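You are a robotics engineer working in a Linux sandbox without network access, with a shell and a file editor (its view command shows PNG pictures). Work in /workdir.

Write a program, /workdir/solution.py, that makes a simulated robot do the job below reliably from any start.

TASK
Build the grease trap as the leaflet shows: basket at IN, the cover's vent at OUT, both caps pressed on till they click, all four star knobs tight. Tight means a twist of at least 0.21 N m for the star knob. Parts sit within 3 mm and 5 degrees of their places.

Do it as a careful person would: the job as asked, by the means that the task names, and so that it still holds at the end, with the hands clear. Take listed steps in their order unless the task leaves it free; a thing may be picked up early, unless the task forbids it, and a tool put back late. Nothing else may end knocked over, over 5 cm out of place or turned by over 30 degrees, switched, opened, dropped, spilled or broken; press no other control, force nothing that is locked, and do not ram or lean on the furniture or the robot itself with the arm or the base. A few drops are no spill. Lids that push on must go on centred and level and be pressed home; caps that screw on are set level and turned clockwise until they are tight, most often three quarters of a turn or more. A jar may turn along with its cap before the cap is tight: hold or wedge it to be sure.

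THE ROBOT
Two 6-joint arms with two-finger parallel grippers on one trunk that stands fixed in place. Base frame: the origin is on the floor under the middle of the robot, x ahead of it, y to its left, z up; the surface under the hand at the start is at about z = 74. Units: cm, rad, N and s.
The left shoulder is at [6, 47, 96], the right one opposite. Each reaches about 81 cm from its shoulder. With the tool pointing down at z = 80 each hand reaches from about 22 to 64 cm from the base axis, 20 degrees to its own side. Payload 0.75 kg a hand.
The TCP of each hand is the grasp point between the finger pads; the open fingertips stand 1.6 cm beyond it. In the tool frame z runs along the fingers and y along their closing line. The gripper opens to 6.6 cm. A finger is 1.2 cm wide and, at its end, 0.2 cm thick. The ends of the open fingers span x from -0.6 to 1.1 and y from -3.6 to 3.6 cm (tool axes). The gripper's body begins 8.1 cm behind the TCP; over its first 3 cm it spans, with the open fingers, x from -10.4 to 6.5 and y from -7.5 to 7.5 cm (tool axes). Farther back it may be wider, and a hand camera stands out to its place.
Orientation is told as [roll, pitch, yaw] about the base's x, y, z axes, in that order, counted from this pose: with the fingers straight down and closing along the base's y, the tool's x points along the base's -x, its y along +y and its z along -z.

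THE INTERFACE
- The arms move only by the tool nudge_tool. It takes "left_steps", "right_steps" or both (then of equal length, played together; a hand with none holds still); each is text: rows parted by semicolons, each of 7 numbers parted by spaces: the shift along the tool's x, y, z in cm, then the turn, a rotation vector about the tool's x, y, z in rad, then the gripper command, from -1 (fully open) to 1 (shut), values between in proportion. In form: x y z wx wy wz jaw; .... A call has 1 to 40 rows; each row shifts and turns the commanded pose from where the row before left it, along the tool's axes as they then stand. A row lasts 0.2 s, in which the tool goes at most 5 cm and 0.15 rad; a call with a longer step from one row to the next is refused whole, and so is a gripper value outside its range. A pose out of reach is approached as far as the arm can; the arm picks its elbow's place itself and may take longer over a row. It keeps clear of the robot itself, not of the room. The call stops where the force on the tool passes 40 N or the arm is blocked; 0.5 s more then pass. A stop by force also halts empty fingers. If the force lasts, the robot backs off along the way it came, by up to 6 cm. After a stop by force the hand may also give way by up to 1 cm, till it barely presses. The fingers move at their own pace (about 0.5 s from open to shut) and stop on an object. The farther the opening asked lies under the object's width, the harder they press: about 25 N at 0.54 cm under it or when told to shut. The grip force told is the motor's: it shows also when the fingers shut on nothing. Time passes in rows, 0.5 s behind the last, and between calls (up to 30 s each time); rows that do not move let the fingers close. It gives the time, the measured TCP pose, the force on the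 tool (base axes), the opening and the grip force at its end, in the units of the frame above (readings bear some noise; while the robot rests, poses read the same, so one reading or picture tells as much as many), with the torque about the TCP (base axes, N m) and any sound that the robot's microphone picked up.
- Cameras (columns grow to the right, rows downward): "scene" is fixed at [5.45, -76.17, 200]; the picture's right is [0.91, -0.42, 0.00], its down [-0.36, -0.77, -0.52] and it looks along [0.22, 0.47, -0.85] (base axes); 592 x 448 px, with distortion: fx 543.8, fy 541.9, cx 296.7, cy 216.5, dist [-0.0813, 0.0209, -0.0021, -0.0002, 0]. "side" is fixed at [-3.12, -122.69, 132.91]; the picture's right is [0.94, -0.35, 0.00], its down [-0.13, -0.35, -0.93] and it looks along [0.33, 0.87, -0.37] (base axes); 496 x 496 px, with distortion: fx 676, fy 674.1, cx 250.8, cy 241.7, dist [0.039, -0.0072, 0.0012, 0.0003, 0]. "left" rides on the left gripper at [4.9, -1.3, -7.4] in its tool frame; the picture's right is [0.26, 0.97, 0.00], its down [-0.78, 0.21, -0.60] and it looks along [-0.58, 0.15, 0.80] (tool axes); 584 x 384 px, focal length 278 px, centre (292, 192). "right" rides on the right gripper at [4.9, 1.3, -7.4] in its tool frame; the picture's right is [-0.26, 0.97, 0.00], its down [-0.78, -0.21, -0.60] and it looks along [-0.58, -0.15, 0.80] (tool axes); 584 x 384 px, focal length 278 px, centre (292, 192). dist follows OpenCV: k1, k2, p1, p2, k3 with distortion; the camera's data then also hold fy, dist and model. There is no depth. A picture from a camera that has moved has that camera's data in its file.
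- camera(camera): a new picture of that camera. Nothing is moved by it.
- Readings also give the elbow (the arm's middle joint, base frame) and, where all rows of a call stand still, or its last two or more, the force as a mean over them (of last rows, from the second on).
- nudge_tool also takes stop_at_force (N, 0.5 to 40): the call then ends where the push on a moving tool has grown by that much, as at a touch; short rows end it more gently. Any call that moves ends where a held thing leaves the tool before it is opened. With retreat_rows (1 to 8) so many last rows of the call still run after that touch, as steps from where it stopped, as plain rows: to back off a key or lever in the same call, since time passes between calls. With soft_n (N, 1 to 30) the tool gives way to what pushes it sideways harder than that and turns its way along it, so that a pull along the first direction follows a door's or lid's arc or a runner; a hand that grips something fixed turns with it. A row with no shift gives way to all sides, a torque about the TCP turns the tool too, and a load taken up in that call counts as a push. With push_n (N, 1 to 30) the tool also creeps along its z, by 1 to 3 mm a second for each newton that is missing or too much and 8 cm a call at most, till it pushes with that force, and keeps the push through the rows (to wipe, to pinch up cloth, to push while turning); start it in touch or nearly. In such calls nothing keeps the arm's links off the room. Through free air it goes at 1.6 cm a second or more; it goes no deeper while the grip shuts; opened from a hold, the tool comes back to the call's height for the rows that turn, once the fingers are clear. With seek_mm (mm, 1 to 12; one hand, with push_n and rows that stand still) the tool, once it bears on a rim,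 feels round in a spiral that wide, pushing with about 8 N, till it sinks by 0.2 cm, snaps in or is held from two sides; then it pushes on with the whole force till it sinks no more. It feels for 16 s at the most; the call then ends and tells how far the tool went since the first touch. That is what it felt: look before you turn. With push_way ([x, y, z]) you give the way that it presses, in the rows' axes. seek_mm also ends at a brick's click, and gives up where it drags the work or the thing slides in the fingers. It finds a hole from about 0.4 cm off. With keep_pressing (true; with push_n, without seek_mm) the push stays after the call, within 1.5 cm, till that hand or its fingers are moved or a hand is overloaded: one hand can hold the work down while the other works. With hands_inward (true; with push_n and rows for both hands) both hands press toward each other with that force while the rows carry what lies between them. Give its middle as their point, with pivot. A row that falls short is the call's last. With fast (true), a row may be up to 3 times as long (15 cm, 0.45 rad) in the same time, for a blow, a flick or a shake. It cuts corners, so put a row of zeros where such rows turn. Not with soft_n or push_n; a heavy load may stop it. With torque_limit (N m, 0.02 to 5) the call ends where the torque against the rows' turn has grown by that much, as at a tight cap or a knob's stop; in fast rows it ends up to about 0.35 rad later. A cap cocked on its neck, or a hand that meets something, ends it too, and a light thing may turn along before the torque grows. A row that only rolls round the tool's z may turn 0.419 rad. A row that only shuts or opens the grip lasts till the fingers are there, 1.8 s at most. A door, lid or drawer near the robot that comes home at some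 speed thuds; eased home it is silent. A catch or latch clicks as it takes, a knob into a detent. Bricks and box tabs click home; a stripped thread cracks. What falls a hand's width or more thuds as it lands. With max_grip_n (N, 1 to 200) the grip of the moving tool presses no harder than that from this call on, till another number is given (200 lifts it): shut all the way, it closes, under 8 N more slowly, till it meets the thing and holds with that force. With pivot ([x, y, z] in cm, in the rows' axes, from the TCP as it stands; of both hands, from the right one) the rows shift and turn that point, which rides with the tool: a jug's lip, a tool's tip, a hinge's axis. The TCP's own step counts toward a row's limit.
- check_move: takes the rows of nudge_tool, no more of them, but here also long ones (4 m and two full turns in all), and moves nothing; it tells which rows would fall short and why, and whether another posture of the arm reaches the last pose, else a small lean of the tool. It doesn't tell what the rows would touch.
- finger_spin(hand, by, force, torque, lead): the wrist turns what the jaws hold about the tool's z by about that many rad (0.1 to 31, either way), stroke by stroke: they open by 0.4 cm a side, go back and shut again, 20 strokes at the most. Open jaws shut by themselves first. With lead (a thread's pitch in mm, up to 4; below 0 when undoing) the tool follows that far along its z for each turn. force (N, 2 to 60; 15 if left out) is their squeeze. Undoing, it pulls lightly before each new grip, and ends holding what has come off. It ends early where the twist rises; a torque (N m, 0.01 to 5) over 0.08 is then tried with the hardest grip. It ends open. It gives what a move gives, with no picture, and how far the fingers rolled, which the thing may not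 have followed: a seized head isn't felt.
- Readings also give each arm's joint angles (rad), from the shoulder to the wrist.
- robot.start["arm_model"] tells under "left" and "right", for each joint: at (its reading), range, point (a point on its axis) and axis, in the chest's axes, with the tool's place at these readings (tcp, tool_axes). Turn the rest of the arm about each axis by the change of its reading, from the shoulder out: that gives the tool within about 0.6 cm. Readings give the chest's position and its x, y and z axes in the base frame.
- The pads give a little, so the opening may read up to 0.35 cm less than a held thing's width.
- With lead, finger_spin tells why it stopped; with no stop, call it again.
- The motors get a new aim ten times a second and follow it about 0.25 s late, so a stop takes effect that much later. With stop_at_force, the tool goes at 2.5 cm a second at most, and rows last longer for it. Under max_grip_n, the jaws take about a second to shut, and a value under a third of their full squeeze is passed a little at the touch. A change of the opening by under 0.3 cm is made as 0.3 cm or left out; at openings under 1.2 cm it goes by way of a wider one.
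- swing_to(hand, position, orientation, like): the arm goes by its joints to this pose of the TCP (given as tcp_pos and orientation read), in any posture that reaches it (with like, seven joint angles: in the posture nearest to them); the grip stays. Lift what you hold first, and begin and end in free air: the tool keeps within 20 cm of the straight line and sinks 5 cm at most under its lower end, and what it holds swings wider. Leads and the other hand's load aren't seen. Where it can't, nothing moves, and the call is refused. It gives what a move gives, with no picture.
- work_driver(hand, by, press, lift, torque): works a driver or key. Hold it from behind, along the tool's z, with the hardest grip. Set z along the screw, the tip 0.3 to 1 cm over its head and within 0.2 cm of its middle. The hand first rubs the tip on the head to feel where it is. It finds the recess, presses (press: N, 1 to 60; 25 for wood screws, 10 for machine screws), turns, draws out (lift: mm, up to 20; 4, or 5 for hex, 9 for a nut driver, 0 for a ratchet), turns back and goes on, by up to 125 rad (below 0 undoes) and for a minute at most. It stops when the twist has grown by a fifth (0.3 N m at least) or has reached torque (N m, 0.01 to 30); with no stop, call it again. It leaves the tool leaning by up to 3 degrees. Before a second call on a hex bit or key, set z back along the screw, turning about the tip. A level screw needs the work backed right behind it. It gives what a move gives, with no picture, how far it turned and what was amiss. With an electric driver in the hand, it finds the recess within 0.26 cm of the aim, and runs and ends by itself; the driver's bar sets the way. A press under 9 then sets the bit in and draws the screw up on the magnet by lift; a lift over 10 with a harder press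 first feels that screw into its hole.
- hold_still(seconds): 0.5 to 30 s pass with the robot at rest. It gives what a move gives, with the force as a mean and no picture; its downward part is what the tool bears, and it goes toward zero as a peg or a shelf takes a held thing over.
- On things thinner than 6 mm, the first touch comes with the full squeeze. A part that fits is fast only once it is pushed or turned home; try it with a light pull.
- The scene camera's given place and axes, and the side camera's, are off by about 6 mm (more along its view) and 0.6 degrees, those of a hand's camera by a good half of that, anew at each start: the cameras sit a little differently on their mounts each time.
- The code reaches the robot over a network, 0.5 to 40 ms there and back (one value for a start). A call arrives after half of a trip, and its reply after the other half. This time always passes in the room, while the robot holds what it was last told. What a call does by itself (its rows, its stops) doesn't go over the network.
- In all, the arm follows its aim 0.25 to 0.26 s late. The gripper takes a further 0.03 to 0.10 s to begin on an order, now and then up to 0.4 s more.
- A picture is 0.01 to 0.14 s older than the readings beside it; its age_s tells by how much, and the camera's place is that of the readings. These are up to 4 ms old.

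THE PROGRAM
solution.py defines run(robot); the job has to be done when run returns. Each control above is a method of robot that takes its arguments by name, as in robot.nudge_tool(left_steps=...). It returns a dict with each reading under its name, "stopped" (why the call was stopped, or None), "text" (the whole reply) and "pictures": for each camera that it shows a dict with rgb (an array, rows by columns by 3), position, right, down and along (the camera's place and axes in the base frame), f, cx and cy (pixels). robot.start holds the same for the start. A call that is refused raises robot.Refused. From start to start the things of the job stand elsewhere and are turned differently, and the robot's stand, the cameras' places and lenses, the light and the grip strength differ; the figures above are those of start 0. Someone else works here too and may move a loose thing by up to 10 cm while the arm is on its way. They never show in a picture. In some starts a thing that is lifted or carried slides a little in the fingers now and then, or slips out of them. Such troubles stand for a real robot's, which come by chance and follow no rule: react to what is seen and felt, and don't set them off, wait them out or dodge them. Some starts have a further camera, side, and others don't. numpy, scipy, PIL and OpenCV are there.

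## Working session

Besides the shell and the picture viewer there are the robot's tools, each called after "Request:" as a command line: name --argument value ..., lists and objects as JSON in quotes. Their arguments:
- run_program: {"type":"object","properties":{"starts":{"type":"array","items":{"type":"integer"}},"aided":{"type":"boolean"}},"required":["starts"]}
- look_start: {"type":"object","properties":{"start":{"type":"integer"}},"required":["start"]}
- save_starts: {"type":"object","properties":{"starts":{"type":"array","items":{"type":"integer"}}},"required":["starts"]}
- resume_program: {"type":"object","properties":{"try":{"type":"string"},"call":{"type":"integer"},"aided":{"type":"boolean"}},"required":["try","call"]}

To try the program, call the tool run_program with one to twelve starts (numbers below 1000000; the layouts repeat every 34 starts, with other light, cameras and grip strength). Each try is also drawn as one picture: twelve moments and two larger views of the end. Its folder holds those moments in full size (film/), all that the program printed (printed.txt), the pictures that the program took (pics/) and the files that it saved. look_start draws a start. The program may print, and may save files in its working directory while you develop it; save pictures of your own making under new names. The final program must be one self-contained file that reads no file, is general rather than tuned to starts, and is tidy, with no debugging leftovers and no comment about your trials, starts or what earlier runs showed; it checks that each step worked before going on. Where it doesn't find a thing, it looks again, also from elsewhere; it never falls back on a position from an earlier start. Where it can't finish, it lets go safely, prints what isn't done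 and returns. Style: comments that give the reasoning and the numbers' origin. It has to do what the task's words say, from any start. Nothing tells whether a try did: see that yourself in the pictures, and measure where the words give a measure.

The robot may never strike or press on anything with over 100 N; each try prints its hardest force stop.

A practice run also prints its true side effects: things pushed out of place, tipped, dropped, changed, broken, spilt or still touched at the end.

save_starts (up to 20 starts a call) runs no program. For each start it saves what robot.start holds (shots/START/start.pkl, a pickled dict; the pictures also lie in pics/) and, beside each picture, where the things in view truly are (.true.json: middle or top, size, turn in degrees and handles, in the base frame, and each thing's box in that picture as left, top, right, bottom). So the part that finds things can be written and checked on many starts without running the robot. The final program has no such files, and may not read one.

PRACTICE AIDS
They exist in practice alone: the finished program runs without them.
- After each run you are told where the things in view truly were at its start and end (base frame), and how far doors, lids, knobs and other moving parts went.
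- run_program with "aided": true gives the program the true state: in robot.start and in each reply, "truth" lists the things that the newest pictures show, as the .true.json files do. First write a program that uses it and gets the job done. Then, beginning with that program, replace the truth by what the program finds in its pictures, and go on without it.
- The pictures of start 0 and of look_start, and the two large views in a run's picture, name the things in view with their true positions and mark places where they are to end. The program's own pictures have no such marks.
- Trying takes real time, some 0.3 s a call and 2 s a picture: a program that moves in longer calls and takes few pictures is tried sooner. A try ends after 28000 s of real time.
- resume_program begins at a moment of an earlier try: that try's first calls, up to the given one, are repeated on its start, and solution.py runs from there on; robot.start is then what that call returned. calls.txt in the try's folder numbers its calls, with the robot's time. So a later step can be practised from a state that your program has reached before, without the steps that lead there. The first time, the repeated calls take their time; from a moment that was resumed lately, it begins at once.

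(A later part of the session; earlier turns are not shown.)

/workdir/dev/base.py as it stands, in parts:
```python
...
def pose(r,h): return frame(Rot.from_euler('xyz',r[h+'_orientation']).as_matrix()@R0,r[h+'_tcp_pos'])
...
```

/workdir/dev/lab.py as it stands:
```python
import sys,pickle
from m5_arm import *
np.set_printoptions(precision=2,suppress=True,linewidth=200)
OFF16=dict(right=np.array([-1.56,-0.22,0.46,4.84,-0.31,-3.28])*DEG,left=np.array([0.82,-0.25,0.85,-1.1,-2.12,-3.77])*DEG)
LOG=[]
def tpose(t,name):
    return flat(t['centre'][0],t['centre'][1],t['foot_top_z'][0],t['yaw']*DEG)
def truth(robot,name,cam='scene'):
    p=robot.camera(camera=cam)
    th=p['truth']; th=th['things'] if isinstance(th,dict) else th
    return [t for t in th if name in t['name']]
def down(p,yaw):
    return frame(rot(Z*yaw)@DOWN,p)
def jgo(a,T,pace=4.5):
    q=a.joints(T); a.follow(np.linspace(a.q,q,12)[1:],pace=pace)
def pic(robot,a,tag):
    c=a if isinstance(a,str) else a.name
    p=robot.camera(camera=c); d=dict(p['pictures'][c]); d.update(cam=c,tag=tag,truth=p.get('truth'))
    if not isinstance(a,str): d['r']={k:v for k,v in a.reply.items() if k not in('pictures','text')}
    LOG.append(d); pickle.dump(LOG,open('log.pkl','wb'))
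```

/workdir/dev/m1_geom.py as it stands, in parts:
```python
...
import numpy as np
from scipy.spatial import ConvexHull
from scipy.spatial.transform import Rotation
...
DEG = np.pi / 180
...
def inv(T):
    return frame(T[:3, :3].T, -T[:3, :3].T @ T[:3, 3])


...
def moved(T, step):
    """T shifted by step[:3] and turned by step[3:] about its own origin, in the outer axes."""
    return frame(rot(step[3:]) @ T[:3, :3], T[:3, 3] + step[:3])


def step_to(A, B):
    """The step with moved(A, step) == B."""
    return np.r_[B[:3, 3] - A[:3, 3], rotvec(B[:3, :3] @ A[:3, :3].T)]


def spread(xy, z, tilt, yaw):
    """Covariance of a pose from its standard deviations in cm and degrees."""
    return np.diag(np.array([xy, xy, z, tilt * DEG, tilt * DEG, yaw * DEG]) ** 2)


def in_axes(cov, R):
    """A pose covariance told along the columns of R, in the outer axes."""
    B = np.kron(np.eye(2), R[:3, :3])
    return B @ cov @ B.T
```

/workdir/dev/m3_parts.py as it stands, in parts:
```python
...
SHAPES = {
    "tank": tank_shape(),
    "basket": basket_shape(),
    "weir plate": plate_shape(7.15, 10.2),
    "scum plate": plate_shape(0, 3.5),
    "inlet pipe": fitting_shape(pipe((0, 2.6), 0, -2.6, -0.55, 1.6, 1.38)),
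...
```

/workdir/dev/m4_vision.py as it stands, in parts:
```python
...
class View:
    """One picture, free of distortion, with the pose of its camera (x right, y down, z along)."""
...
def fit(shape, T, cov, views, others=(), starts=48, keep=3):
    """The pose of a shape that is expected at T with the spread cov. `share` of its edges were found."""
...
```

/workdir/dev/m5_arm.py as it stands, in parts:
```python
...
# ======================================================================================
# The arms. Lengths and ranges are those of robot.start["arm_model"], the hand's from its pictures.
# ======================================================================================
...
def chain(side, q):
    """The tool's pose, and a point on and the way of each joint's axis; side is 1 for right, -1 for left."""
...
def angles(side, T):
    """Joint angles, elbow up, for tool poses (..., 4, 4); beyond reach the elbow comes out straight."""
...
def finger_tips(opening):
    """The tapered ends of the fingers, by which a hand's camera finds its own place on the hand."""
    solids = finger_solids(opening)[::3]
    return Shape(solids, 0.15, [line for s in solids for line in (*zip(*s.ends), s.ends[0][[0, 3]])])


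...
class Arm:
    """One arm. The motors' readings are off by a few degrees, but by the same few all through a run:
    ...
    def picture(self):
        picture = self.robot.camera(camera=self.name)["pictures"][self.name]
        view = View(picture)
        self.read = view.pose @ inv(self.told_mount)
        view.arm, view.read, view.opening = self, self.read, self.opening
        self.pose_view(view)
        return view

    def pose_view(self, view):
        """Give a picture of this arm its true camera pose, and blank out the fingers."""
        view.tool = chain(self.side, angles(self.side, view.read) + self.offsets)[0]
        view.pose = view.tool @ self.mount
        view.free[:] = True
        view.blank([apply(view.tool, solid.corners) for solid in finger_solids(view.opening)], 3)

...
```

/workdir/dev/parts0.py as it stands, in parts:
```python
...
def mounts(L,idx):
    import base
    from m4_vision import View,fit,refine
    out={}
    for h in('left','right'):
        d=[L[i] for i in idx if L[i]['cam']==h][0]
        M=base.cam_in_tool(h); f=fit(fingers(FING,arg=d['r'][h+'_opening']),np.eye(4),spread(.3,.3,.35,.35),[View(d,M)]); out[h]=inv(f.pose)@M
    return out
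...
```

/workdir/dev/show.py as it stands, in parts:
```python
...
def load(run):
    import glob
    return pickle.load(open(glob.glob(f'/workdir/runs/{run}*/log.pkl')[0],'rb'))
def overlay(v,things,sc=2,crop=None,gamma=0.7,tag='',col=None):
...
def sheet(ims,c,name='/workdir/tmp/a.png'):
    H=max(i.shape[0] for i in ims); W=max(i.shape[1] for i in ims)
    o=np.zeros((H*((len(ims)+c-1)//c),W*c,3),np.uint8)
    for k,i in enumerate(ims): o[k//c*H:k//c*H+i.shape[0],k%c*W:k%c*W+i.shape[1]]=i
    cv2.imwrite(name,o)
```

Request:
run_program --starts '[0,8,11,12,14,21,27,31]' --aided true

```text
start 0: the program ran to its end; ended at 118 s after 46 calls; force stops 0; side effects: none; picture: runs/013_start0/film.png
truly, at the start (base frame, cm): grease trap tank middle [42.5, -2.2, 81.2], turned -126.0 degrees; strainer basket middle [53.1, -48.1, 80.6], turned -124.0 degrees; weir plate middle [52.5, -23.4, 80.9], turned -90.0 degrees; scum plate middle [52.5, -30.6, 80.9], turned -90.0 degrees; weir plate middle [52.5, -27.0, 80.9], turned -90.0 degrees; scum plate middle [52.5, -34.2, 80.9], turned -90.0 degrees; inlet pipe middle [36.0, -25.9, 79.2], turned -90.0 degrees; outlet tee middle [33.2, -47.0, 77.1], turned -124.0 degrees; grease trap cover middle [50.5, 30.0, 76.8], turned -90.0 degrees; rodding cap middle [32.8, 23.4, 75.9], turned -33.0 degrees; star knob middle [36.5, 44.9, 74.9], turned 75.0 degrees; star knob middle [28.2, 43.0, 75.1], turned 156.0 degrees; star knob middle [37.5, 34.4, 75.6], turned 180.0 degrees; star knob middle [31.3, 34.4, 75.6], turned 180.0 degrees; vent cap middle [32.1, 17.9, 75.6], turned 170.0 degrees; lid board middle [45.0, 30.0, 74.4], turned -90.0 degrees
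truly, at the end (base frame, cm): grease trap tank middle [42.5, -2.2, 81.2], turned -126.0 degrees; strainer basket middle [53.1, -48.1, 80.6], turned -124.0 degrees; weir plate middle [52.5, -23.4, 80.9], turned -90.0 degrees; scum plate middle [52.5, -30.6, 80.9], turned -90.0 degrees; weir plate middle [52.5, -27.0, 80.9], turned -90.0 degrees; scum plate middle [52.5, -34.2, 80.9], turned -90.0 degrees; inlet pipe middle [36.0, -25.9, 79.2], turned -90.0 degrees; outlet tee middle [33.2, -47.0, 77.1], turned -124.0 degrees; grease trap cover middle [50.5, 30.0, 76.8], turned -90.0 degrees; rodding cap middle [32.8, 23.4, 75.9], turned -33.0 degrees; star knob middle [36.5, 44.9, 74.9], turned 75.0 degrees; star knob middle [28.2, 43.0, 75.1], turned 156.0 degrees; star knob middle [37.5, 34.4, 75.6], turned 180.0 degrees; star knob middle [31.3, 34.4, 75.6], turned 180.0 degrees; vent cap middle [32.1, 17.9, 75.6], turned 170.0 degrees

start 8: the program ran to its end; ended at 111 s after 45 calls; force stops 0; side effects: none; picture: runs/013_start8/film.png
truly, at the start (base frame, cm): grease trap tank middle [55.3, -7.4, 81.2], turned -72.0 degrees; strainer basket middle [69.3, -55.6, 80.3], turned -105.0 degrees; weir plate middle [62.3, -28.8, 80.9], turned -88.0 degrees; scum plate middle [62.6, -36.0, 80.9], turned -88.0 degrees; weir plate middle [62.4, -32.4, 80.9], turned -88.0 degrees; scum plate middle [62.7, -39.6, 80.9], turned -88.0 degrees; inlet pipe middle [45.9, -31.9, 79.2], turned -88.0 degrees; outlet tee middle [39.0, -39.0, 77.1], turned 118.0 degrees; grease trap cover middle [68.2, 25.3, 76.8], turned -24.0 degrees; rodding cap middle [43.7, 20.4, 75.9], turned 180.0 degrees; star knob middle [49.1, 38.5, 75.6], turned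 -174.0 degrees; star knob middle [43.0, 42.8, 74.8], turned 147.0 degrees; star knob middle [48.8, 27.6, 75.6], turned 163.0 degrees; star knob middle [40.6, 29.6, 75.6], turned -164.0 degrees; vent cap middle [43.1, 12.6, 75.6], turned 1.0 degrees; lid board middle [56.2, 24.8, 74.4], turned -90.0 degrees
truly, at the end (base frame, cm): grease trap tank middle [55.3, -7.4, 81.2], turned -72.0 degrees; strainer basket middle [69.3, -55.6, 80.3], turned -105.0 degrees; weir plate middle [62.3, -28.8, 80.9], turned -88.0 degrees; scum plate middle [62.6, -36.0, 80.9], turned -88.0 degrees; weir plate middle [62.4, -32.4, 80.9], turned -88.0 degrees; scum plate middle [62.7, -39.6, 80.9], turned -88.0 degrees; inlet pipe middle [45.9, -31.9, 79.2], turned -88.0 degrees; outlet tee middle [39.0, -39.0, 77.1], turned 118.0 degrees; grease trap cover middle [68.2, 25.3, 76.8], turned -24.0 degrees; rodding cap middle [43.7, 20.4, 75.9], turned 180.0 degrees; star knob middle [49.1, 38.5, 75.6], turned -174.0 degrees; star knob middle [43.0, 42.8, 74.8], turned 147.0 degrees; star knob middle [48.8, 27.6, 75.6], turned 163.0 degrees; star knob middle [40.6, 29.6, 75.6], turned -164.0 degrees; vent cap middle [43.1, 12.6, 75.6], turned 1.0 degrees

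start 11: the program ran to its end; ended at 118 s after 46 calls; force stops 0; side effects: none; picture: runs/013_start11/film.png
truly, at the start (base frame, cm): grease trap tank middle [59.1, -7.9, 81.2], turned 1.0 degrees; strainer basket middle [60.8, -45.1, 80.7], turned 79.0 degrees; weir plate middle [62.4, -28.4, 80.9], turned -94.0 degrees; scum plate middle [61.9, -35.6, 80.9], turned -94.0 degrees; weir plate middle [62.2, -32.0, 80.9], turned -94.0 degrees; scum plate middle [61.6, -39.2, 80.9], turned -94.0 degrees; inlet pipe middle [45.8, -29.6, 79.2], turned -94.0 degrees; outlet tee middle [42.0, -64.0, 76.3], turned 132.0 degrees; grease trap cover middle [69.6, 23.9, 76.8], turned -108.0 degrees; rodding cap middle [40.7, 21.1, 75.9], turned -21.0 degrees; star knob middle [55.1, 44.5, 74.8], turned 61.0 degrees; star knob middle [41.6, 44.1, 74.8], turned -75.0 degrees; star knob middle [48.9, 29.3, 75.6], turned 154.0 degrees; star knob middle [42.6, 33.8, 75.6], turned -70.0 degrees; vent cap middle [46.6, 12.3, 75.6], turned 28.0 degrees; lid board middle [55.1, 25.0, 74.4], turned -90.0 degrees
truly, at the end (base frame, cm): grease trap tank middle [59.1, -7.9, 81.2], turned 1.0 degrees; strainer basket middle [60.8, -45.1, 80.7], turned 79.0 degrees; weir plate middle [62.4, -28.4, 80.9], turned -94.0 degrees; scum plate middle [61.9, -35.6, 80.9], turned -94.0 degrees; weir plate middle [62.2, -32.0, 80.9], turned -94.0 degrees; scum plate middle [61.6, -39.2, 80.9], turned -94.0 degrees; inlet pipe middle [45.8, -29.6, 79.2], turned -94.0 degrees; outlet tee middle [42.0, -64.0, 76.3], turned 132.0 degrees; grease trap cover middle [69.6, 23.9, 76.8], turned -108.0 degrees; rodding cap middle [40.7, 21.1, 75.9], turned -21.0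 degrees; star knob middle [55.1, 44.5, 74.8], turned 61.0 degrees; star knob middle [41.6, 44.1, 74.8], turned -75.0 degrees; star knob middle [48.9, 29.3, 75.6], turned 154.0 degrees; star knob middle [42.6, 33.8, 75.6], turned -70.0 degrees; vent cap middle [46.6, 12.3, 75.6], turned 28.0 degrees

start 12: the program ran to its end; ended at 112 s after 45 calls; force stops 0; side effects: none; picture: runs/013_start12/film.png
truly, at the start (base frame, cm): grease trap tank middle [55.1, -7.7, 81.2], turned -92.0 degrees; strainer basket middle [62.5, -56.8, 80.3], turned -60.0 degrees; weir plate middle [62.5, -28.4, 80.9], turned -90.0 degrees; scum plate middle [62.5, -35.6, 80.9], turned -90.0 degrees; weir plate middle [62.5, -32.0, 80.9], turned -90.0 degrees; scum plate middle [62.5, -39.2, 80.9], turned -90.0 degrees; inlet pipe middle [46.0, -30.9, 79.2], turned -90.0 degrees; outlet tee middle [48.1, -49.7, 80.3], turned 126.0 degrees; grease trap cover middle [60.5, 25.0, 76.8], turned -90.0 degrees; rodding cap middle [43.0, 19.7, 75.9], turned 68.0 degrees; star knob middle [44.9, 37.1, 75.6], turned 174.0 degrees; star knob middle [46.4, 43.7, 74.8], turned 105.0 degrees; star knob middle [45.6, 31.9, 75.6], turned 174.0 degrees; star knob middle [41.3, 29.4, 75.6], turned 180.0 degrees; vent cap middle [39.7, 10.2, 75.2], turned 8.0 degrees; lid board middle [55.0, 25.0, 74.4], turned -90.0 degrees
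truly, at the end (base frame, cm): grease trap tank middle [55.1, -7.7, 81.2], turned -92.0 degrees; strainer basket middle [62.5, -56.8, 80.3], turned -60.0 degrees; weir plate middle [62.5, -28.4, 80.9], turned -90.0 degrees; scum plate middle [62.5, -35.6, 80.9], turned -90.0 degrees; weir plate middle [62.5, -32.0, 80.9], turned -90.0 degrees; scum plate middle [62.5, -39.2, 80.9], turned -90.0 degrees; inlet pipe middle [46.0, -30.9, 79.2], turned -90.0 degrees; outlet tee middle [48.1, -49.7, 80.3], turned 126.0 degrees; grease trap cover middle [60.5, 25.0, 76.8], turned -90.0 degrees; rodding cap middle [43.0, 19.7, 75.9], turned 68.0 degrees; star knob middle [44.9, 37.1, 75.6], turned 174.0 degrees; star knob middle [46.4, 43.7, 74.8], turned 105.0 degrees; star knob middle [45.6, 31.9, 75.6], turned 174.0 degrees; star knob middle [41.3, 29.4, 75.6], turned 180.0 degrees; vent cap middle [39.7, 10.2, 75.2], turned 8.0 degrees

start 14: the program ran to its end; ended at 137 s after 47 calls; force stops 0; side effects: none; picture: runs/013_start14/film.png
truly, at the start (base frame, cm): grease trap tank middle [45.8, -1.7, 81.2], turned -102.0 degrees; strainer basket middle [64.7, -45.3, 80.7], turned -107.0 degrees; weir plate middle [57.1, -23.0, 80.9], turned -91.0 degrees; scum plate middle [57.0, -30.2, 80.9], turned -91.0 degrees; weir plate middle [57.1, -26.6, 80.9], turned -91.0 degrees; scum plate middle [57.0, -33.8, 80.9], turned -91.0 degrees; inlet pipe middle [40.6, -25.3, 79.2], turned -91.0 degrees; outlet tee middle [46.9, -53.1, 76.8], turned 33.0 degrees; grease trap cover middle [60.3, 28.8, 76.8], turned 166.0 degrees; rodding cap middle [37.5, 25.5, 75.9], turned 180.0 degrees; star knob middle [42.5, 41.0, 75.6], turned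 180.0 degrees; star knob middle [33.0, 41.0, 75.1], turned -90.0 degrees; star knob middle [42.5, 34.4, 75.6], turned 180.0 degrees; star knob middle [34.2, 31.1, 75.6], turned -73.0 degrees; vent cap middle [36.1, 16.7, 75.6], turned -72.0 degrees; lid board middle [50.0, 30.0, 74.4], turned -90.0 degrees
truly, at the end (base frame, cm): grease trap tank middle [45.8, -1.7, 81.2], turned -102.0 degrees; strainer basket middle [64.7, -45.3, 80.7], turned -107.0 degrees; weir plate middle [57.1, -23.0, 80.9], turned -91.0 degrees; scum plate middle [57.0, -30.2, 80.9], turned -91.0 degrees; weir plate middle [57.1, -26.6, 80.9], turned -91.0 degrees; scum plate middle [57.0, -33.8, 80.9], turned -91.0 degrees; inlet pipe middle [40.6, -25.3, 79.2], turned -91.0 degrees; outlet tee middle [46.9, -53.1, 76.8], turned 33.0 degrees; grease trap cover middle [60.3, 28.8, 76.8], turned 166.0 degrees; rodding cap middle [37.5, 25.5, 75.9], turned 180.0 degrees; star knob middle [42.5, 41.0, 75.6], turned 180.0 degrees; star knob middle [33.0, 41.0, 75.1], turned -90.0 degrees; star knob middle [42.5, 34.4, 75.6], turned 180.0 degrees; star knob middle [34.2, 31.1, 75.6], turned -73.0 degrees; vent cap middle [36.1, 16.7, 75.6], turned -72.0 degrees

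start 21: the program ran to its end; ended at 121 s after 45 calls; force stops 0; side effects: none; picture: runs/013_start21/film.png
truly, at the start (base frame, cm): grease trap tank middle [52.8, -0.4, 81.2], turned 176.0 degrees; strainer basket middle [68.0, -45.7, 80.4], turned 140.0 degrees; weir plate middle [55.7, -23.0, 80.9], turned -89.0 degrees; scum plate middle [55.9, -30.2, 80.9], turned -89.0 degrees; weir plate middle [55.8, -26.6, 80.9], turned -89.0 degrees; scum plate middle [56.0, -33.8, 80.9], turned -89.0 degrees; inlet pipe middle [39.2, -25.9, 79.2], turned -89.0 degrees; outlet tee middle [52.0, -39.6, 77.7], turned 12.0 degrees; grease trap cover middle [60.0, 30.1, 76.8], turned -64.0 degrees; rodding cap middle [34.6, 25.0, 75.9], turned 105.0 degrees; star knob middle [41.0, 48.9, 74.8], turned -81.0 degrees; star knob middle [35.9, 39.0, 75.6], turned 75.0 degrees; star knob middle [42.5, 34.4, 75.6], turned 180.0 degrees; star knob middle [33.1, 31.3, 74.9], turned 57.0 degrees; vent cap middle [35.8, 17.5, 75.6], turned -47.0 degrees; lid board middle [50.0, 30.0, 74.4], turned -90.0 degrees
truly, at the end (base frame, cm): grease trap tank middle [52.8, -0.4, 81.2], turned 176.0 degrees; strainer basket middle [68.0, -45.7, 80.4], turned 140.0 degrees; weir plate middle [55.7, -23.0, 80.9], turned -89.0 degrees; scum plate middle [55.9, -30.2, 80.9], turned -89.0 degrees; weir plate middle [55.8, -26.6, 80.9], turned -89.0 degrees; scum plate middle [56.0, -33.8, 80.9], turned -89.0 degrees; inlet pipe middle [39.2, -25.9, 79.2], turned -89.0 degrees; outlet tee middle [52.0, -39.6, 77.7], turned 12.0 degrees; grease trap cover middle [60.0, 30.1, 76.8], turned -64.0 degrees; rodding cap middle [34.6, 25.0, 75.9], turned 105.0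 degrees; star knob middle [41.0, 48.9, 74.8], turned -81.0 degrees; star knob middle [35.9, 39.0, 75.6], turned 75.0 degrees; star knob middle [42.5, 34.4, 75.6], turned 180.0 degrees; star knob middle [33.1, 31.3, 74.9], turned 57.0 degrees; vent cap middle [35.8, 17.5, 75.6], turned -47.0 degrees

start 27: the program ran to its end; ended at 105 s after 44 calls; force stops 0; side effects: none; picture: runs/013_start27/film.png
truly, at the start (base frame, cm): grease trap tank middle [57.8, 2.7, 81.2], turned 111.0 degrees; strainer basket middle [60.3, -39.5, 80.7], turned 71.0 degrees; weir plate middle [64.1, -18.7, 80.9], turned -94.0 degrees; scum plate middle [63.6, -25.9, 80.9], turned -94.0 degrees; weir plate middle [63.9, -22.3, 80.9], turned -94.0 degrees; scum plate middle [63.3, -29.5, 80.9], turned -94.0 degrees; inlet pipe middle [47.5, -20.0, 79.2], turned -94.0 degrees; outlet tee middle [40.5, -36.9, 77.1], turned 152.0 degrees; grease trap cover middle [65.0, 36.0, 76.8], turned 1.0 degrees; rodding cap middle [42.5, 30.5, 75.9], turned 180.0 degrees; star knob middle [39.8, 54.6, 74.8], turned 146.0 degrees; star knob middle [41.3, 46.0, 75.6], turned 180.0 degrees; star knob middle [47.5, 39.4, 75.6], turned 180.0 degrees; star knob middle [39.2, 37.8, 75.6], turned -37.0 degrees; vent cap middle [44.5, 24.0, 75.6], turned 180.0 degrees; trap parts board middle [55.9, -28.7, 79.1], turned -94.0 degrees
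truly, at the end (base frame, cm): grease trap tank middle [57.8, 2.7, 81.2], turned 111.0 degrees; strainer basket middle [60.3, -39.5, 80.7], turned 71.0 degrees; weir plate middle [64.1, -18.7, 80.9], turned -94.0 degrees; scum plate middle [63.6, -25.9, 80.9], turned -94.0 degrees; weir plate middle [63.9, -22.3, 80.9], turned -94.0 degrees; scum plate middle [63.3, -29.5, 80.9], turned -94.0 degrees; inlet pipe middle [47.5, -20.0, 79.2], turned -94.0 degrees; outlet tee middle [40.5, -36.9, 77.1], turned 152.0 degrees; grease trap cover middle [65.0, 36.0, 76.8], turned 1.0 degrees; rodding cap middle [42.5, 30.5, 75.9], turned 180.0 degrees; star knob middle [39.8, 54.6, 74.8], turned 146.0 degrees; star knob middle [41.3, 46.0, 75.6], turned 180.0 degrees; star knob middle [47.5, 39.4, 75.6], turned 180.0 degrees; star knob middle [39.2, 37.8, 75.6], turned -37.0 degrees; vent cap middle [44.5, 24.0, 75.6], turned 180.0 degrees

start 31: the program ran to its end; ended at 107 s after 44 calls; force stops 0; side effects: none; picture: runs/013_start31/film.png
truly, at the start (base frame, cm): grease trap tank middle [54.2, -5.2, 81.2], turned -86.0 degrees; strainer basket middle [72.5, -42.8, 80.5], turned 149.0 degrees; weir plate middle [61.3, -23.1, 80.9], turned -89.0 degrees; scum plate middle [61.4, -30.3, 80.9], turned -89.0 degrees; weir plate middle [61.3, -26.7, 80.9], turned -89.0 degrees; scum plate middle [61.4, -33.9, 80.9], turned -89.0 degrees; inlet pipe middle [44.8, -25.8, 79.2], turned -89.0 degrees; outlet tee middle [45.1, -55.0, 76.3], turned -42.0 degrees; grease trap cover middle [69.0, 27.9, 76.8], turned 107.0 degrees; rodding cap middle [40.5, 25.3, 75.9], turned 76.0 degrees; star knob middle [48.3, 47.0, 74.8], turned 42.0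 degrees; star knob middle [38.3, 42.0, 75.2], turned -96.0 degrees; star knob middle [46.9, 37.7, 75.6], turned 106.0 degrees; star knob middle [40.1, 36.4, 75.6], turned 50.0 degrees; vent cap middle [44.5, 19.0, 75.6], turned 180.0 degrees; lid board middle [55.0, 30.0, 74.4], turned -90.0 degrees
truly, at the end (base frame, cm): grease trap tank middle [54.2, -5.2, 81.2], turned -86.0 degrees; strainer basket middle [72.5, -42.8, 80.5], turned 149.0 degrees; weir plate middle [61.3, -23.1, 80.9], turned -89.0 degrees; scum plate middle [61.4, -30.3, 80.9], turned -89.0 degrees; weir plate middle [61.3, -26.7, 80.9], turned -89.0 degrees; scum plate middle [61.4, -33.9, 80.9], turned -89.0 degrees; inlet pipe middle [44.8, -25.8, 79.2], turned -89.0 degrees; outlet tee middle [45.1, -55.0, 76.3], turned -42.0 degrees; grease trap cover middle [69.0, 27.9, 76.8], turned 107.0 degrees; rodding cap middle [40.5, 25.3, 75.9], turned 76.0 degrees; star knob middle [48.3, 47.0, 74.8], turned 42.0 degrees; star knob middle [38.3, 42.0, 75.2], turned -96.0 degrees; star knob middle [46.9, 37.7, 75.6], turned 106.0 degrees; star knob middle [40.1, 36.4, 75.6], turned 50.0 degrees; vent cap middle [44.5, 19.0, 75.6], turned 180.0 degrees
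```

```bash
cd /workdir; export OMP_NUM_THREADS=1; rm -f tmp/a.png; cat runs/013_start8/out.txt | head -12; cat > tmp/t8.py <<'E'
import sys; sys.path.insert(0,'/workdir/dev')
from show import *
L=load('013_start8')
sheet([cv2.resize(overlay(View(d),[],1,tag=f"{k} {d['cam']}"),(390,256),interpolation=cv2.INTER_AREA) for k,d in enumerate(L)],4)
E
python tmp/t8.py
```

```text
left [-0.9  -0.35  2.    0.    1.3   0.  ] True [-0.02  0.01  0.01  0.03 -0.01 -0.03]
right [-0.9  -0.35  2.    0.    1.3   0.  ] True [ 0.   -0.01  0.   -0.    0.    0.  ]
left [ 0.86  0.39  1.17 -0.03  1.23 -0.17] True [ 0.    0.03  0.   -0.01  0.    0.  ]
left [0.42 0.72 0.76 0.9  1.28 1.64] True [-0.01  0.    0.01  0.01  0.   -0.01]
left [0.64 0.27 1.51 0.73 0.59 1.88] True [ 0.   -0.    0.    0.01 -0.   -0.01]
left [ 0.78  0.15  1.77 -0.4   0.38 -1.73] True [ 0.   -0.   -0.   -0.02  0.01  0.03]
left [ 1.14  0.42  1.26 -0.85  0.96 -1.88] True [ 0.    0.01 -0.    0.    0.01 -0.01]
left [ 0.57  0.04  1.48  0.06  1.79 -0.08] True [-0.01 -0.01  0.    0.01 -0.01 -0.02]
left [ 0.41  0.23  1.33 -0.04  1.51  0.16] True [-0.    0.01  0.    0.01  0.   -0.  ]
left [-0.06  0.54  0.75  0.18  1.95  0.51] True [-0.01  0.01 -0.01  0.02  0.01 -0.  ]
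left [-0.33  0.06  1.48  0.34  1.88  0.65] True [-0.   -0.01  0.01  0.   -0.01 -0.01]
left [-0.9  -0.35  2.    0.    1.3   0.  ] True [-0.01 -0.01  0.01  0.01  0.   -0.01]
```

View /workdir/tmp/a.png

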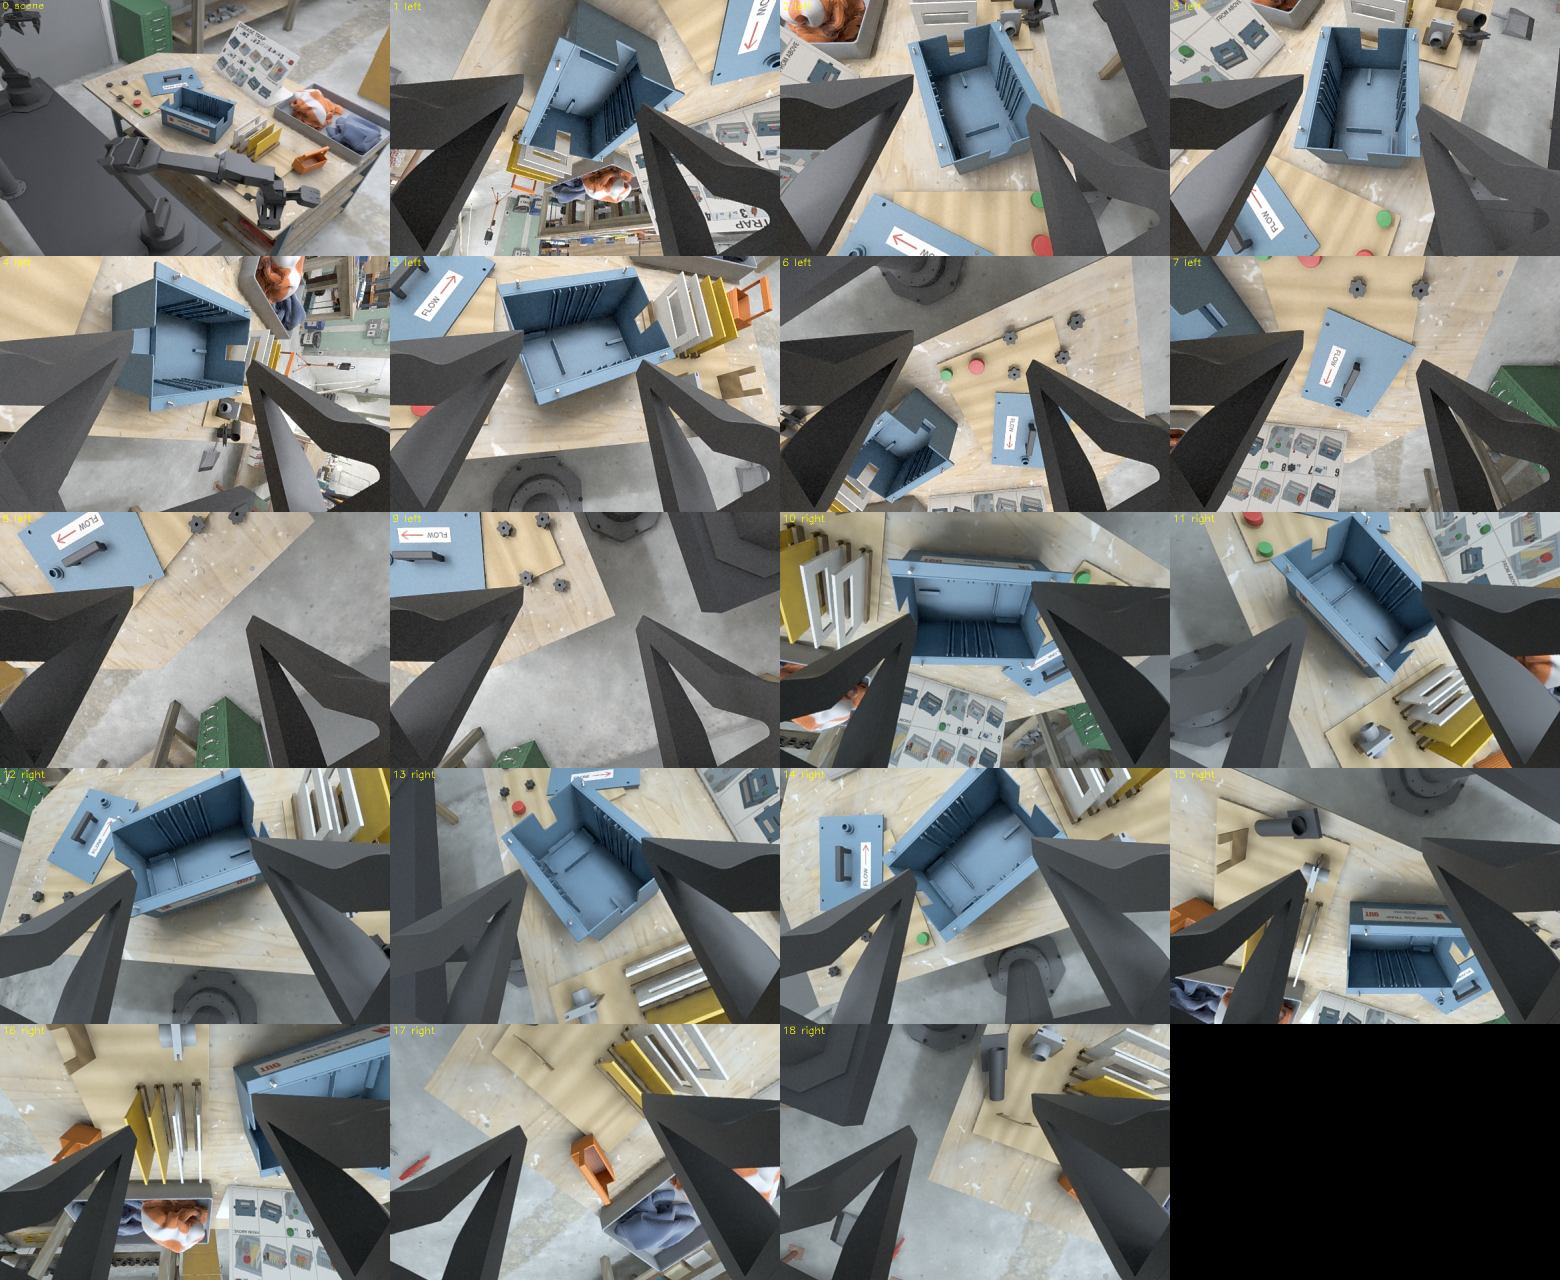

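```bash
cd /workdir; export OMP_NUM_THREADS=1 OPENBLAS_NUM_THREADS=1; cat > dev/m6_calib.py <<'E'
from m5_arm import *
# ======================================================================================
# Calibration: what the motors' readings are off by, from how things at rest look out of several postures.
# ======================================================================================


def loosened(info, floor):
    """Information that is nowhere surer than the covariance `floor` allows."""
    return info @ np.linalg.inv(np.eye(6) + floor @ info)


class Calibration:
    """Least squares over both arms' joint offsets and camera mounts and the poses of some landmarks."""

    def __init__(self, arms):
        self.arms, self.marks, self.sightings = arms, [], []
        self.mounts = []
        for arm in arms:
            # The camera sees its own fingers, and so where it truly sits on the hand.
            view = View(arm.robot.start["pictures"][arm.name], arm.told_mount)
            found = fit(finger_tips(arm.opening), np.eye(4), spread(0.35, 0.35, 0.35, 0.35), [view])
            arm.mount = inv(found.pose) @ arm.told_mount
            self.mounts.append((arm.mount, np.linalg.inv(found.cov + spread(0.03, 0.03, 0.1, 0.1))))
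        self.solve()

    def add_mark(self, shape, pose, cov):
        self.marks.append(SimpleNamespace(shape=shape, pose=pose, first=pose, sure=np.linalg.inv(cov)))
        self.solve()
        return self.marks[-1]

    def slopes(self, view, mark):
        """The camera's pose, and how each unknown moves the landmark as this camera places it."""
        arm, at = view.arm, mark.pose[:3, 3]
        tool, points, axes = chain(arm.side, angles(arm.side, view.read) + arm.offsets)
        camera, R = tool @ arm.mount, tool[:3, :3]
        J = np.zeros((6, 24 + 6 * len(self.marks)))
        k, m = 12 * self.arms.index(arm), 24 + 6 * [other is mark for other in self.marks].index(True)
        J[:, k:k + 6] = np.c_[np.cross(axes, at - points), axes].T
        J[:3, k + 6:k + 9] = R
        J[:, k + 9:k + 12] = np.c_[np.cross(R.T, at - camera[:3, 3]), R.T].T
        J[:, m:m + 6] = -np.eye(6)
        return camera, J

    def solve(self):
        for _ in range(4):
            priors = []
            for arm, (mount, sure) in zip(self.arms, self.mounts):
                priors += [(np.diag(1 / (np.array([2, 2, 2, 3, 3, 3]) * DEG) ** 2), -arm.offsets),
                           (sure, step_to(arm.mount, mount))]
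            priors += [(mark.sure, step_to(mark.pose, mark.first)) for mark in self.marks]
            A, b = block_diag(*(sure for sure, _ in priors)), np.concatenate([sure @ off for sure, off in priors])
            for seen in self.sightings:
                camera, J = self.slopes(seen.view, seen.mark)
                off, sure = step_to(camera @ seen.pose, seen.mark.pose), in_axes(seen.sure, camera)
                sure = sure / (1 + seen.doubt / 20)         # a wrong fit soon counts for little
                seen.doubt = off @ in_axes(seen.sure, camera) @ off
                A, b = A + J.T @ sure @ J, b + J.T @ sure @ off
            self.cov = np.linalg.inv(A)
            steps = iter((self.cov @ b).reshape(-1, 6))
            for arm in self.arms:
                arm.offsets, arm.mount = arm.offsets + next(steps), moved(arm.mount, next(steps))
            for mark in self.marks:
                mark.pose = moved(mark.pose, next(steps))

    def look_for(self, mark, view, others=()):
        """Fit a landmark within what is still unknown."""
        view.arm.pose_view(view)
        J = self.slopes(view, mark)[1]
        cov = J @ self.cov @ J.T + spread(0.15, 0.15, 0.3, 0.3)
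        return fit(mark.shape, mark.pose, cov, [view], others, starts=200 if cov[0, 0] + cov[1, 1] > 2 else 48)

    def add(self, mark, view, found):
        back = inv(view.pose)
        # The arm's model itself is good to about half a millimetre and a tenth of a degree.
        sure = in_axes(loosened(found.info, spread(0.05, 0.05, 0.1, 0.1)), back)
        self.sightings.append(SimpleNamespace(mark=mark, view=view, pose=back @ found.pose, sure=sure, doubt=0.0))
        self.solve()
E
sed -i 's/^from scipy.spatial import ConvexHull/from scipy.linalg import block_diag\nfrom scipy.spatial import ConvexHull/' dev/m1_geom.py
cat > dev/replay.py <<'E'
from show import *
from m6_calib import *
from lab import tpose
import time
class Fake:
    def __init__(s,start): s.start=pickle.load(open(f'/workdir/shots/{start}/start.pkl','rb')); s.next=None
    def camera(s,camera): return {'pictures':{camera:s.next}}
def view_of(rb,arms,d):
    if d['cam']=='scene': return View(d)
    a=[a for a in arms if a.name==d['cam']][0]; rb.next=d; a.opening=d['r'][a.name+'_opening']; return a.picture()
def alltruth(L):
    o={}
    for d in L:
        th=d['truth']; th=th['things'] if isinstance(th,dict) else th
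        for t in th: o[(t['name'],tuple(t['centre']))]=t
    return list(o.values())
E
cat > tmp/t9.py <<'E'
import sys; sys.path.insert(0,'/workdir/dev')
from replay import *
out={}
for s in map(int,sys.argv[1:]):
    L=load(f'013_start{s}/'[:-1]+'') if 0 else pickle.load(open(f'/workdir/runs/013_start{s}/log.pkl','rb'))
    rb=Fake(s); arms=[Arm(rb,h) for h in('left','right')]; t0=time.time()
    C=Calibration(arms); th=alltruth(L)
    K=tpose([t for t in th if 'tank' in t['name']][0],'')
    m=C.add_mark(SHAPES['tank'],moved(K,np.r_[1,-1,0,0,0,.03]),spread(2,.1,.1,4))
    V=[view_of(rb,arms,d) for d in L]; sh=[]
    for v,d in zip(V,L):
        if d['tag']=='tank':
            f=C.look_for(m,v); sh.append(round(f.share,2))
            if f.share>0.4: C.add(m,v,f)
    print(s,'t',round(time.time()-t0,1),sh,'doubt',np.array([x.doubt for x in C.sightings]).round(0))
    print('  tank err',step_to(K,m.pose)/[1,1,1,DEG,DEG,DEG],'off',arms[0].offsets/DEG,arms[1].offsets/DEG,'sd',np.sqrt(np.diag(C.cov))[12:18]/DEG)
    out[s]=[(a.offsets,a.mount) for a in arms],m.pose
pickle.dump(out,open('/workdir/tmp/cal.pkl','wb'))
E
python tmp/t9.py 0 8 11 12 14 21 27 31
```

```text
0 t 1.3 [np.float64(0.57), np.float64(0.59), np.float64(0.6), np.float64(0.54), np.float64(0.63), np.float64(0.59), np.float64(0.57), np.float64(0.58), np.float64(0.52), np.float64(0.53)] doubt [1. 0. 0. 1. 1. 2. 3. 2. 1. 1.]
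  tank err [-0.19 -0.18  0.2   0.    0.11 -0.52] off [-0.19  0.03 -0.24  1.24  0.24  0.51] [ 0.26  0.03  0.35 -1.46  0.24 -4.67] sd [0.07 0.12 0.11 0.05 0.06 0.18]
8 t 1.2 [np.float64(0.68), np.float64(0.61), np.float64(0.69), np.float64(0.61), np.float64(0.65), np.float64(0.59), np.float64(0.61), np.float64(0.6), np.float64(0.58), np.float64(0.55)] doubt [ 5.  8.  4.  1.  2.  2.  4.  3. 15.  2.]
  tank err [ 0.17 -0.16  0.27  0.05 -0.06 -0.1 ] off [-0.7   0.01 -0.47  2.68 -0.21 -1.82] [-0.68 -0.54  0.71  1.15 -0.36 -0.42] sd [0.1  0.16 0.19 0.07 0.08 0.21]
11 t 1.0 [np.float64(0.58), np.float64(0.54), np.float64(0.56), np.float64(0.59), np.float64(0.58), np.float64(0.65), np.float64(0.66), np.float64(0.65), np.float64(0.6), np.float64(0.61)] doubt [4. 2. 3. 3. 2. 2. 4. 1. 5. 0.]
  tank err [-0.43  0.3   0.04  0.04  0.21  0.04] off [-0.59  0.11 -0.13  0.81  1.8  -1.44] [ 0.81  0.2   0.28 -1.36  0.09 -0.34] sd [0.13 0.17 0.19 0.09 0.08 0.24]
12 t 1.0 [np.float64(0.59), np.float64(0.63), np.float64(0.59), np.float64(0.62), np.float64(0.58), np.float64(0.6), np.float64(0.58), np.float64(0.61), np.float64(0.68), np.float64(0.61)] doubt [3. 6. 6. 3. 3. 2. 5. 4. 6. 3.]
  tank err [-0.17 -0.35  0.2   0.1   0.11  0.46] off [-1.52 -0.24 -0.12  5.07  0.61  3.19] [-0.35 -0.17  0.51 -0.1   1.   -3.29] sd [0.09 0.16 0.18 0.07 0.08 0.21]
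14 t 1.0 [np.float64(0.59), np.float64(0.62), np.float64(0.67), np.float64(0.62), np.float64(0.6), np.float64(0.63), np.float64(0.67), np.float64(0.64), np.float64(0.68), np.float64(0.63)] doubt [5. 3. 3. 1. 1. 4. 1. 2. 4. 1.]
  tank err [ 0.7  -0.52  0.11 -0.07  0.23 -0.56] off [-0.09 -0.02  0.26  2.21 -3.74  0.13] [ 0.06  0.15  0.25 -1.8  -0.99 -3.59] sd [0.08 0.12 0.12 0.04 0.05 0.18]
21 t 1.1 [np.float64(0.63), np.float64(0.62), np.float64(0.56), np.float64(0.65), np.float64(0.61), np.float64(0.64), np.float64(0.66), np.float64(0.61), np.float64(0.72), np.float64(0.62)] doubt [1. 3. 1. 4. 2. 5. 1. 4. 2. 1.]
  tank err [ 0.71 -0.83  0.2   0.01  0.12 -0.91] off [ 0.01  0.24 -0.36  2.26 -3.34 -1.57] [-0.78  0.04  0.01 -0.42  0.1   1.23] sd [0.07 0.14 0.16 0.05 0.06 0.19]
27 t 1.0 [np.float64(0.6), np.float64(0.59), np.float64(0.63), np.float64(0.59), np.float64(0.66), np.float64(0.43), np.float64(0.44), np.float64(0.42), np.float64(0.42), np.float64(0.42)] doubt [ 2.  5.  6.  2.  1.  9.  7.  4. 12.  2.]
  tank err [ 0.37  0.09  0.17 -0.01 -0.   -0.65] off [-0.12  0.01 -0.05  0.12 -1.01 -2.15] [-2.64 -0.16 -0.04  6.5   0.43  2.17] sd [0.06 0.15 0.18 0.06 0.08 0.18]
31 t 1.0 [np.float64(0.62), np.float64(0.64), np.float64(0.62), np.float64(0.66), np.float64(0.62), np.float64(0.46), np.float64(0.47), np.float64(0.46), np.float64(0.5), np.float64(0.5)] doubt [ 4.  2.  7.  3.  1.  6.  9.  3. 11.  2.]
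  tank err [-0.5  -0.46  0.09 -0.03  0.11 -1.19] off [-0.34  0.15  0.01  2.32  0.09  3.54] [-0.7  -0.17  0.52  0.5   2.5   1.54] sd [0.09 0.16 0.18 0.06 0.08 0.2 ]
```

```bash
cd /workdir; export OMP_NUM_THREADS=1 OPENBLAS_NUM_THREADS=1; cat > tmp/t10.py <<'E'
import sys; sys.path.insert(0,'/workdir/dev')
from replay import *
out={}
for s in (0,8,11,12,14,21,27,31):
    L=pickle.load(open(f'/workdir/runs/013_start{s}/log.pkl','rb'))
    rb=Fake(s); arms=[Arm(rb,h) for h in('left','right')]
    C=Calibration(arms); th=alltruth(L)
    things=[(t['name'].replace('grease trap ',''),tpose(t,'')) for t in th if any(k in t['name'] for k in('tank','cover','plate'))]
    things.sort(key=lambda t:t[0]!='tank')
    M=[C.add_mark(SHAPES[n],T,spread(1,.2,.1 if n=='tank' else 1,2)) for n,T in things]
    V=[view_of(rb,arms,d) for d in L]
    for tags in (('tank',),('tank','side')):
      for v,d in zip(V,L):
        if d['tag'] in tags:
          for m in (M[:1] if len(tags)==1 else M[1:] if d['tag']=='tank' else M):
            f=C.look_for(m,v,[(o.shape,o.pose) for o in M if o is not m])
            if f and f.share>0.4 and f.count>120: C.add(m,v,f)
    print(s,len(C.sightings),'doubt',np.array([x.doubt for x in C.sightings]).round(0).astype(int))
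    for (n,T),m in zip(things,M):
        if n!='weir plate': print('  ',n,step_to(T,m.pose)/[1,1,1,DEG,DEG,DEG])
    out[s]=dict(things=things,cal=[(a.offsets,a.mount) for a in arms],mounts=C.mounts,poses=[m.pose for m in M],S=[(arms.index(x.view.arm),x.view.read,[m is x.mark for m in M].index(True),x.pose,x.sure,x.doubt) for x in C.sightings])
pickle.dump(out,open('/workdir/tmp/cal.pkl','wb'))
E
python tmp/t10.py
```

```text
0 44 doubt [ 2  2  2  1  4  4  3  2  1  1  5  0  1  5 13  8  4  1  2  0  0  4  1  3 29 45 25  0  0  4  1  1  3  4  2  1 11 10  2 41  4 32  1  1]
   tank [-0.15 -0.23  0.25  0.03  0.07 -0.68]
   scum plate [-1.06 -0.33  0.11 -0.37 -0.84  0.25]
   scum plate [-0.32 -0.36 -0.11 -0.12  0.22 -0.28]
   cover [ 0.04 -0.3   0.14 -0.02  0.21 -0.33]
8 55 doubt [ 5  6  3  2  2  1  3  3 12  3  3  1  2  0  3  1  1  4  1  1  2  5  2  2  3  2  1  2  3  2 10  5  0  5  6  3  5  6  2  1  2  2  1  5  0  5  7 28  2  0 29  7 14 10 18]
   tank [ 0.26 -0.24  0.41  0.04 -0.2  -0.17]
   scum plate [-1.02 -0.18  0.28  0.36 -0.76  0.13]
   scum plate [ 0.11 -0.3   0.04  0.47 -0.07 -0.29]
   cover [ 0.38 -0.38  0.32 -0.03 -0.31 -0.64]
11 58 doubt [ 7  1  5  3  1  1  5  2  6  1  4  1  0  7  1  0 53  1  2  1  1  2  6  1  2  1  1 10  2  4  3  3  2  5  2  3  7  0  2 11  1  3  1  8  4  2  2  1  3  3  2  4  2  1  1 17  0 17]
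   tank [-0.53  0.31  0.11  0.13  0.24 -0.06]
   scum plate [-0.34  0.23 -0.13 -0.22  0.35 -0.09]
   scum plate [-0.39  0.5  -0.19  1.07  0.19 -0.2 ]
   cover [-0.6   0.38 -0.03  0.15  0.23  0.35]
12 60 doubt [ 4  7  6  4  4  3  6  7  6  2  5  1  5  1  1 13  1 28  1  4 31  1  1  0  1  5  1  3  2  3  8  4  1  1  2  2  1  1  0  4  1  3 66  5  7  1  4  6  0  5  2  1  1  1  6  1  9  4  1  8]
   tank [-0.22 -0.38  0.25  0.18  0.07  0.17]
   scum plate [-0.46 -0.46  0.06 -0.28  0.16 -0.43]
   scum plate [-0.48 -0.36 -0.05  0.47  0.28 -0.57]
   cover [-0.15 -0.48  0.23 -0.02  0.23 -0.26]
14 45 doubt [ 8  6  2  2  2  2  3  4  4  3 14  7  4  5  2  3  3  4  2  1  3  1  4  0  3 43 20  1  1  2  1  4  9  0  0  4  2 17  2  3  5  5  7 17  3]
   tank [ 0.78 -0.58  0.14 -0.01  0.14 -0.7 ]
   scum plate [ 0.4  -0.68 -0.09 -0.   -0.17 -0.64]
   scum plate [ 0.22  2.41  0.1  -1.53 -0.05 -0.38]
   cover [ 1.03 -0.73 -0.06  0.13  0.12 -0.41]
21 48 doubt [ 3  3  1  5  2  4  2  3  1  1  3  9  0  2  1  4  0  2  1  1  4  1  2  1  1  1  2  2 10 26  1  3 27  4  1  3  1  1  2  2 43  0  1 35  0 13  1  1]
   tank [ 0.66 -0.82  0.27  0.    0.12 -0.91]
   scum plate [ 0.14 -0.83  0.07 -0.05  0.49 -0.65]
   scum plate [ 0.17 -0.81  0.09 -0.23  0.12 -0.31]
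   cover [ 1.14 -0.92  0.1  -0.02 -0.03 -1.08]
27 52 doubt [ 1  3  4  5  1  6  8  7 17  4  3  3  3  1  8  7  1  9  0  3  2  1  1  0  3  1  4  7  1  2  4  6  4 20 24  4  6  4  1  6 23 16  1  6  1  2 15  1  8  1  3  4]
   tank [ 0.28  0.02  0.21 -0.01  0.04 -0.63]
   scum plate [ 0.1  -0.02  0.12  0.15  0.1  -0.5 ]
   scum plate [ 0.05  0.02  0.06 -0.03 -0.11 -0.43]
   cover [ 0.39 -0.11  0.03 -0.05  0.01  0.08]
31 55 doubt [ 6  3  7  3  1  5 10  2  8  1 23  1 18  6 22 20  4  5  1  1  3  3  1  0  2  1  6  5  6  8  1  7  3  4  1  4  2  4  2  1  3  6  2  5  3  1  1  9  3  1  2  1 11  3  1]
   tank [-0.55 -0.56  0.08 -0.15  0.1  -1.09]
   scum plate [-1.02 -0.64  0.05 -0.09  0.65 -1.33]
   scum plate [-0.87 -0.63 -0.02 -0.2   0.17 -1.09]
   cover [-0.19 -0.75 -0.2  -0.27 -0.07 -0.37]
```

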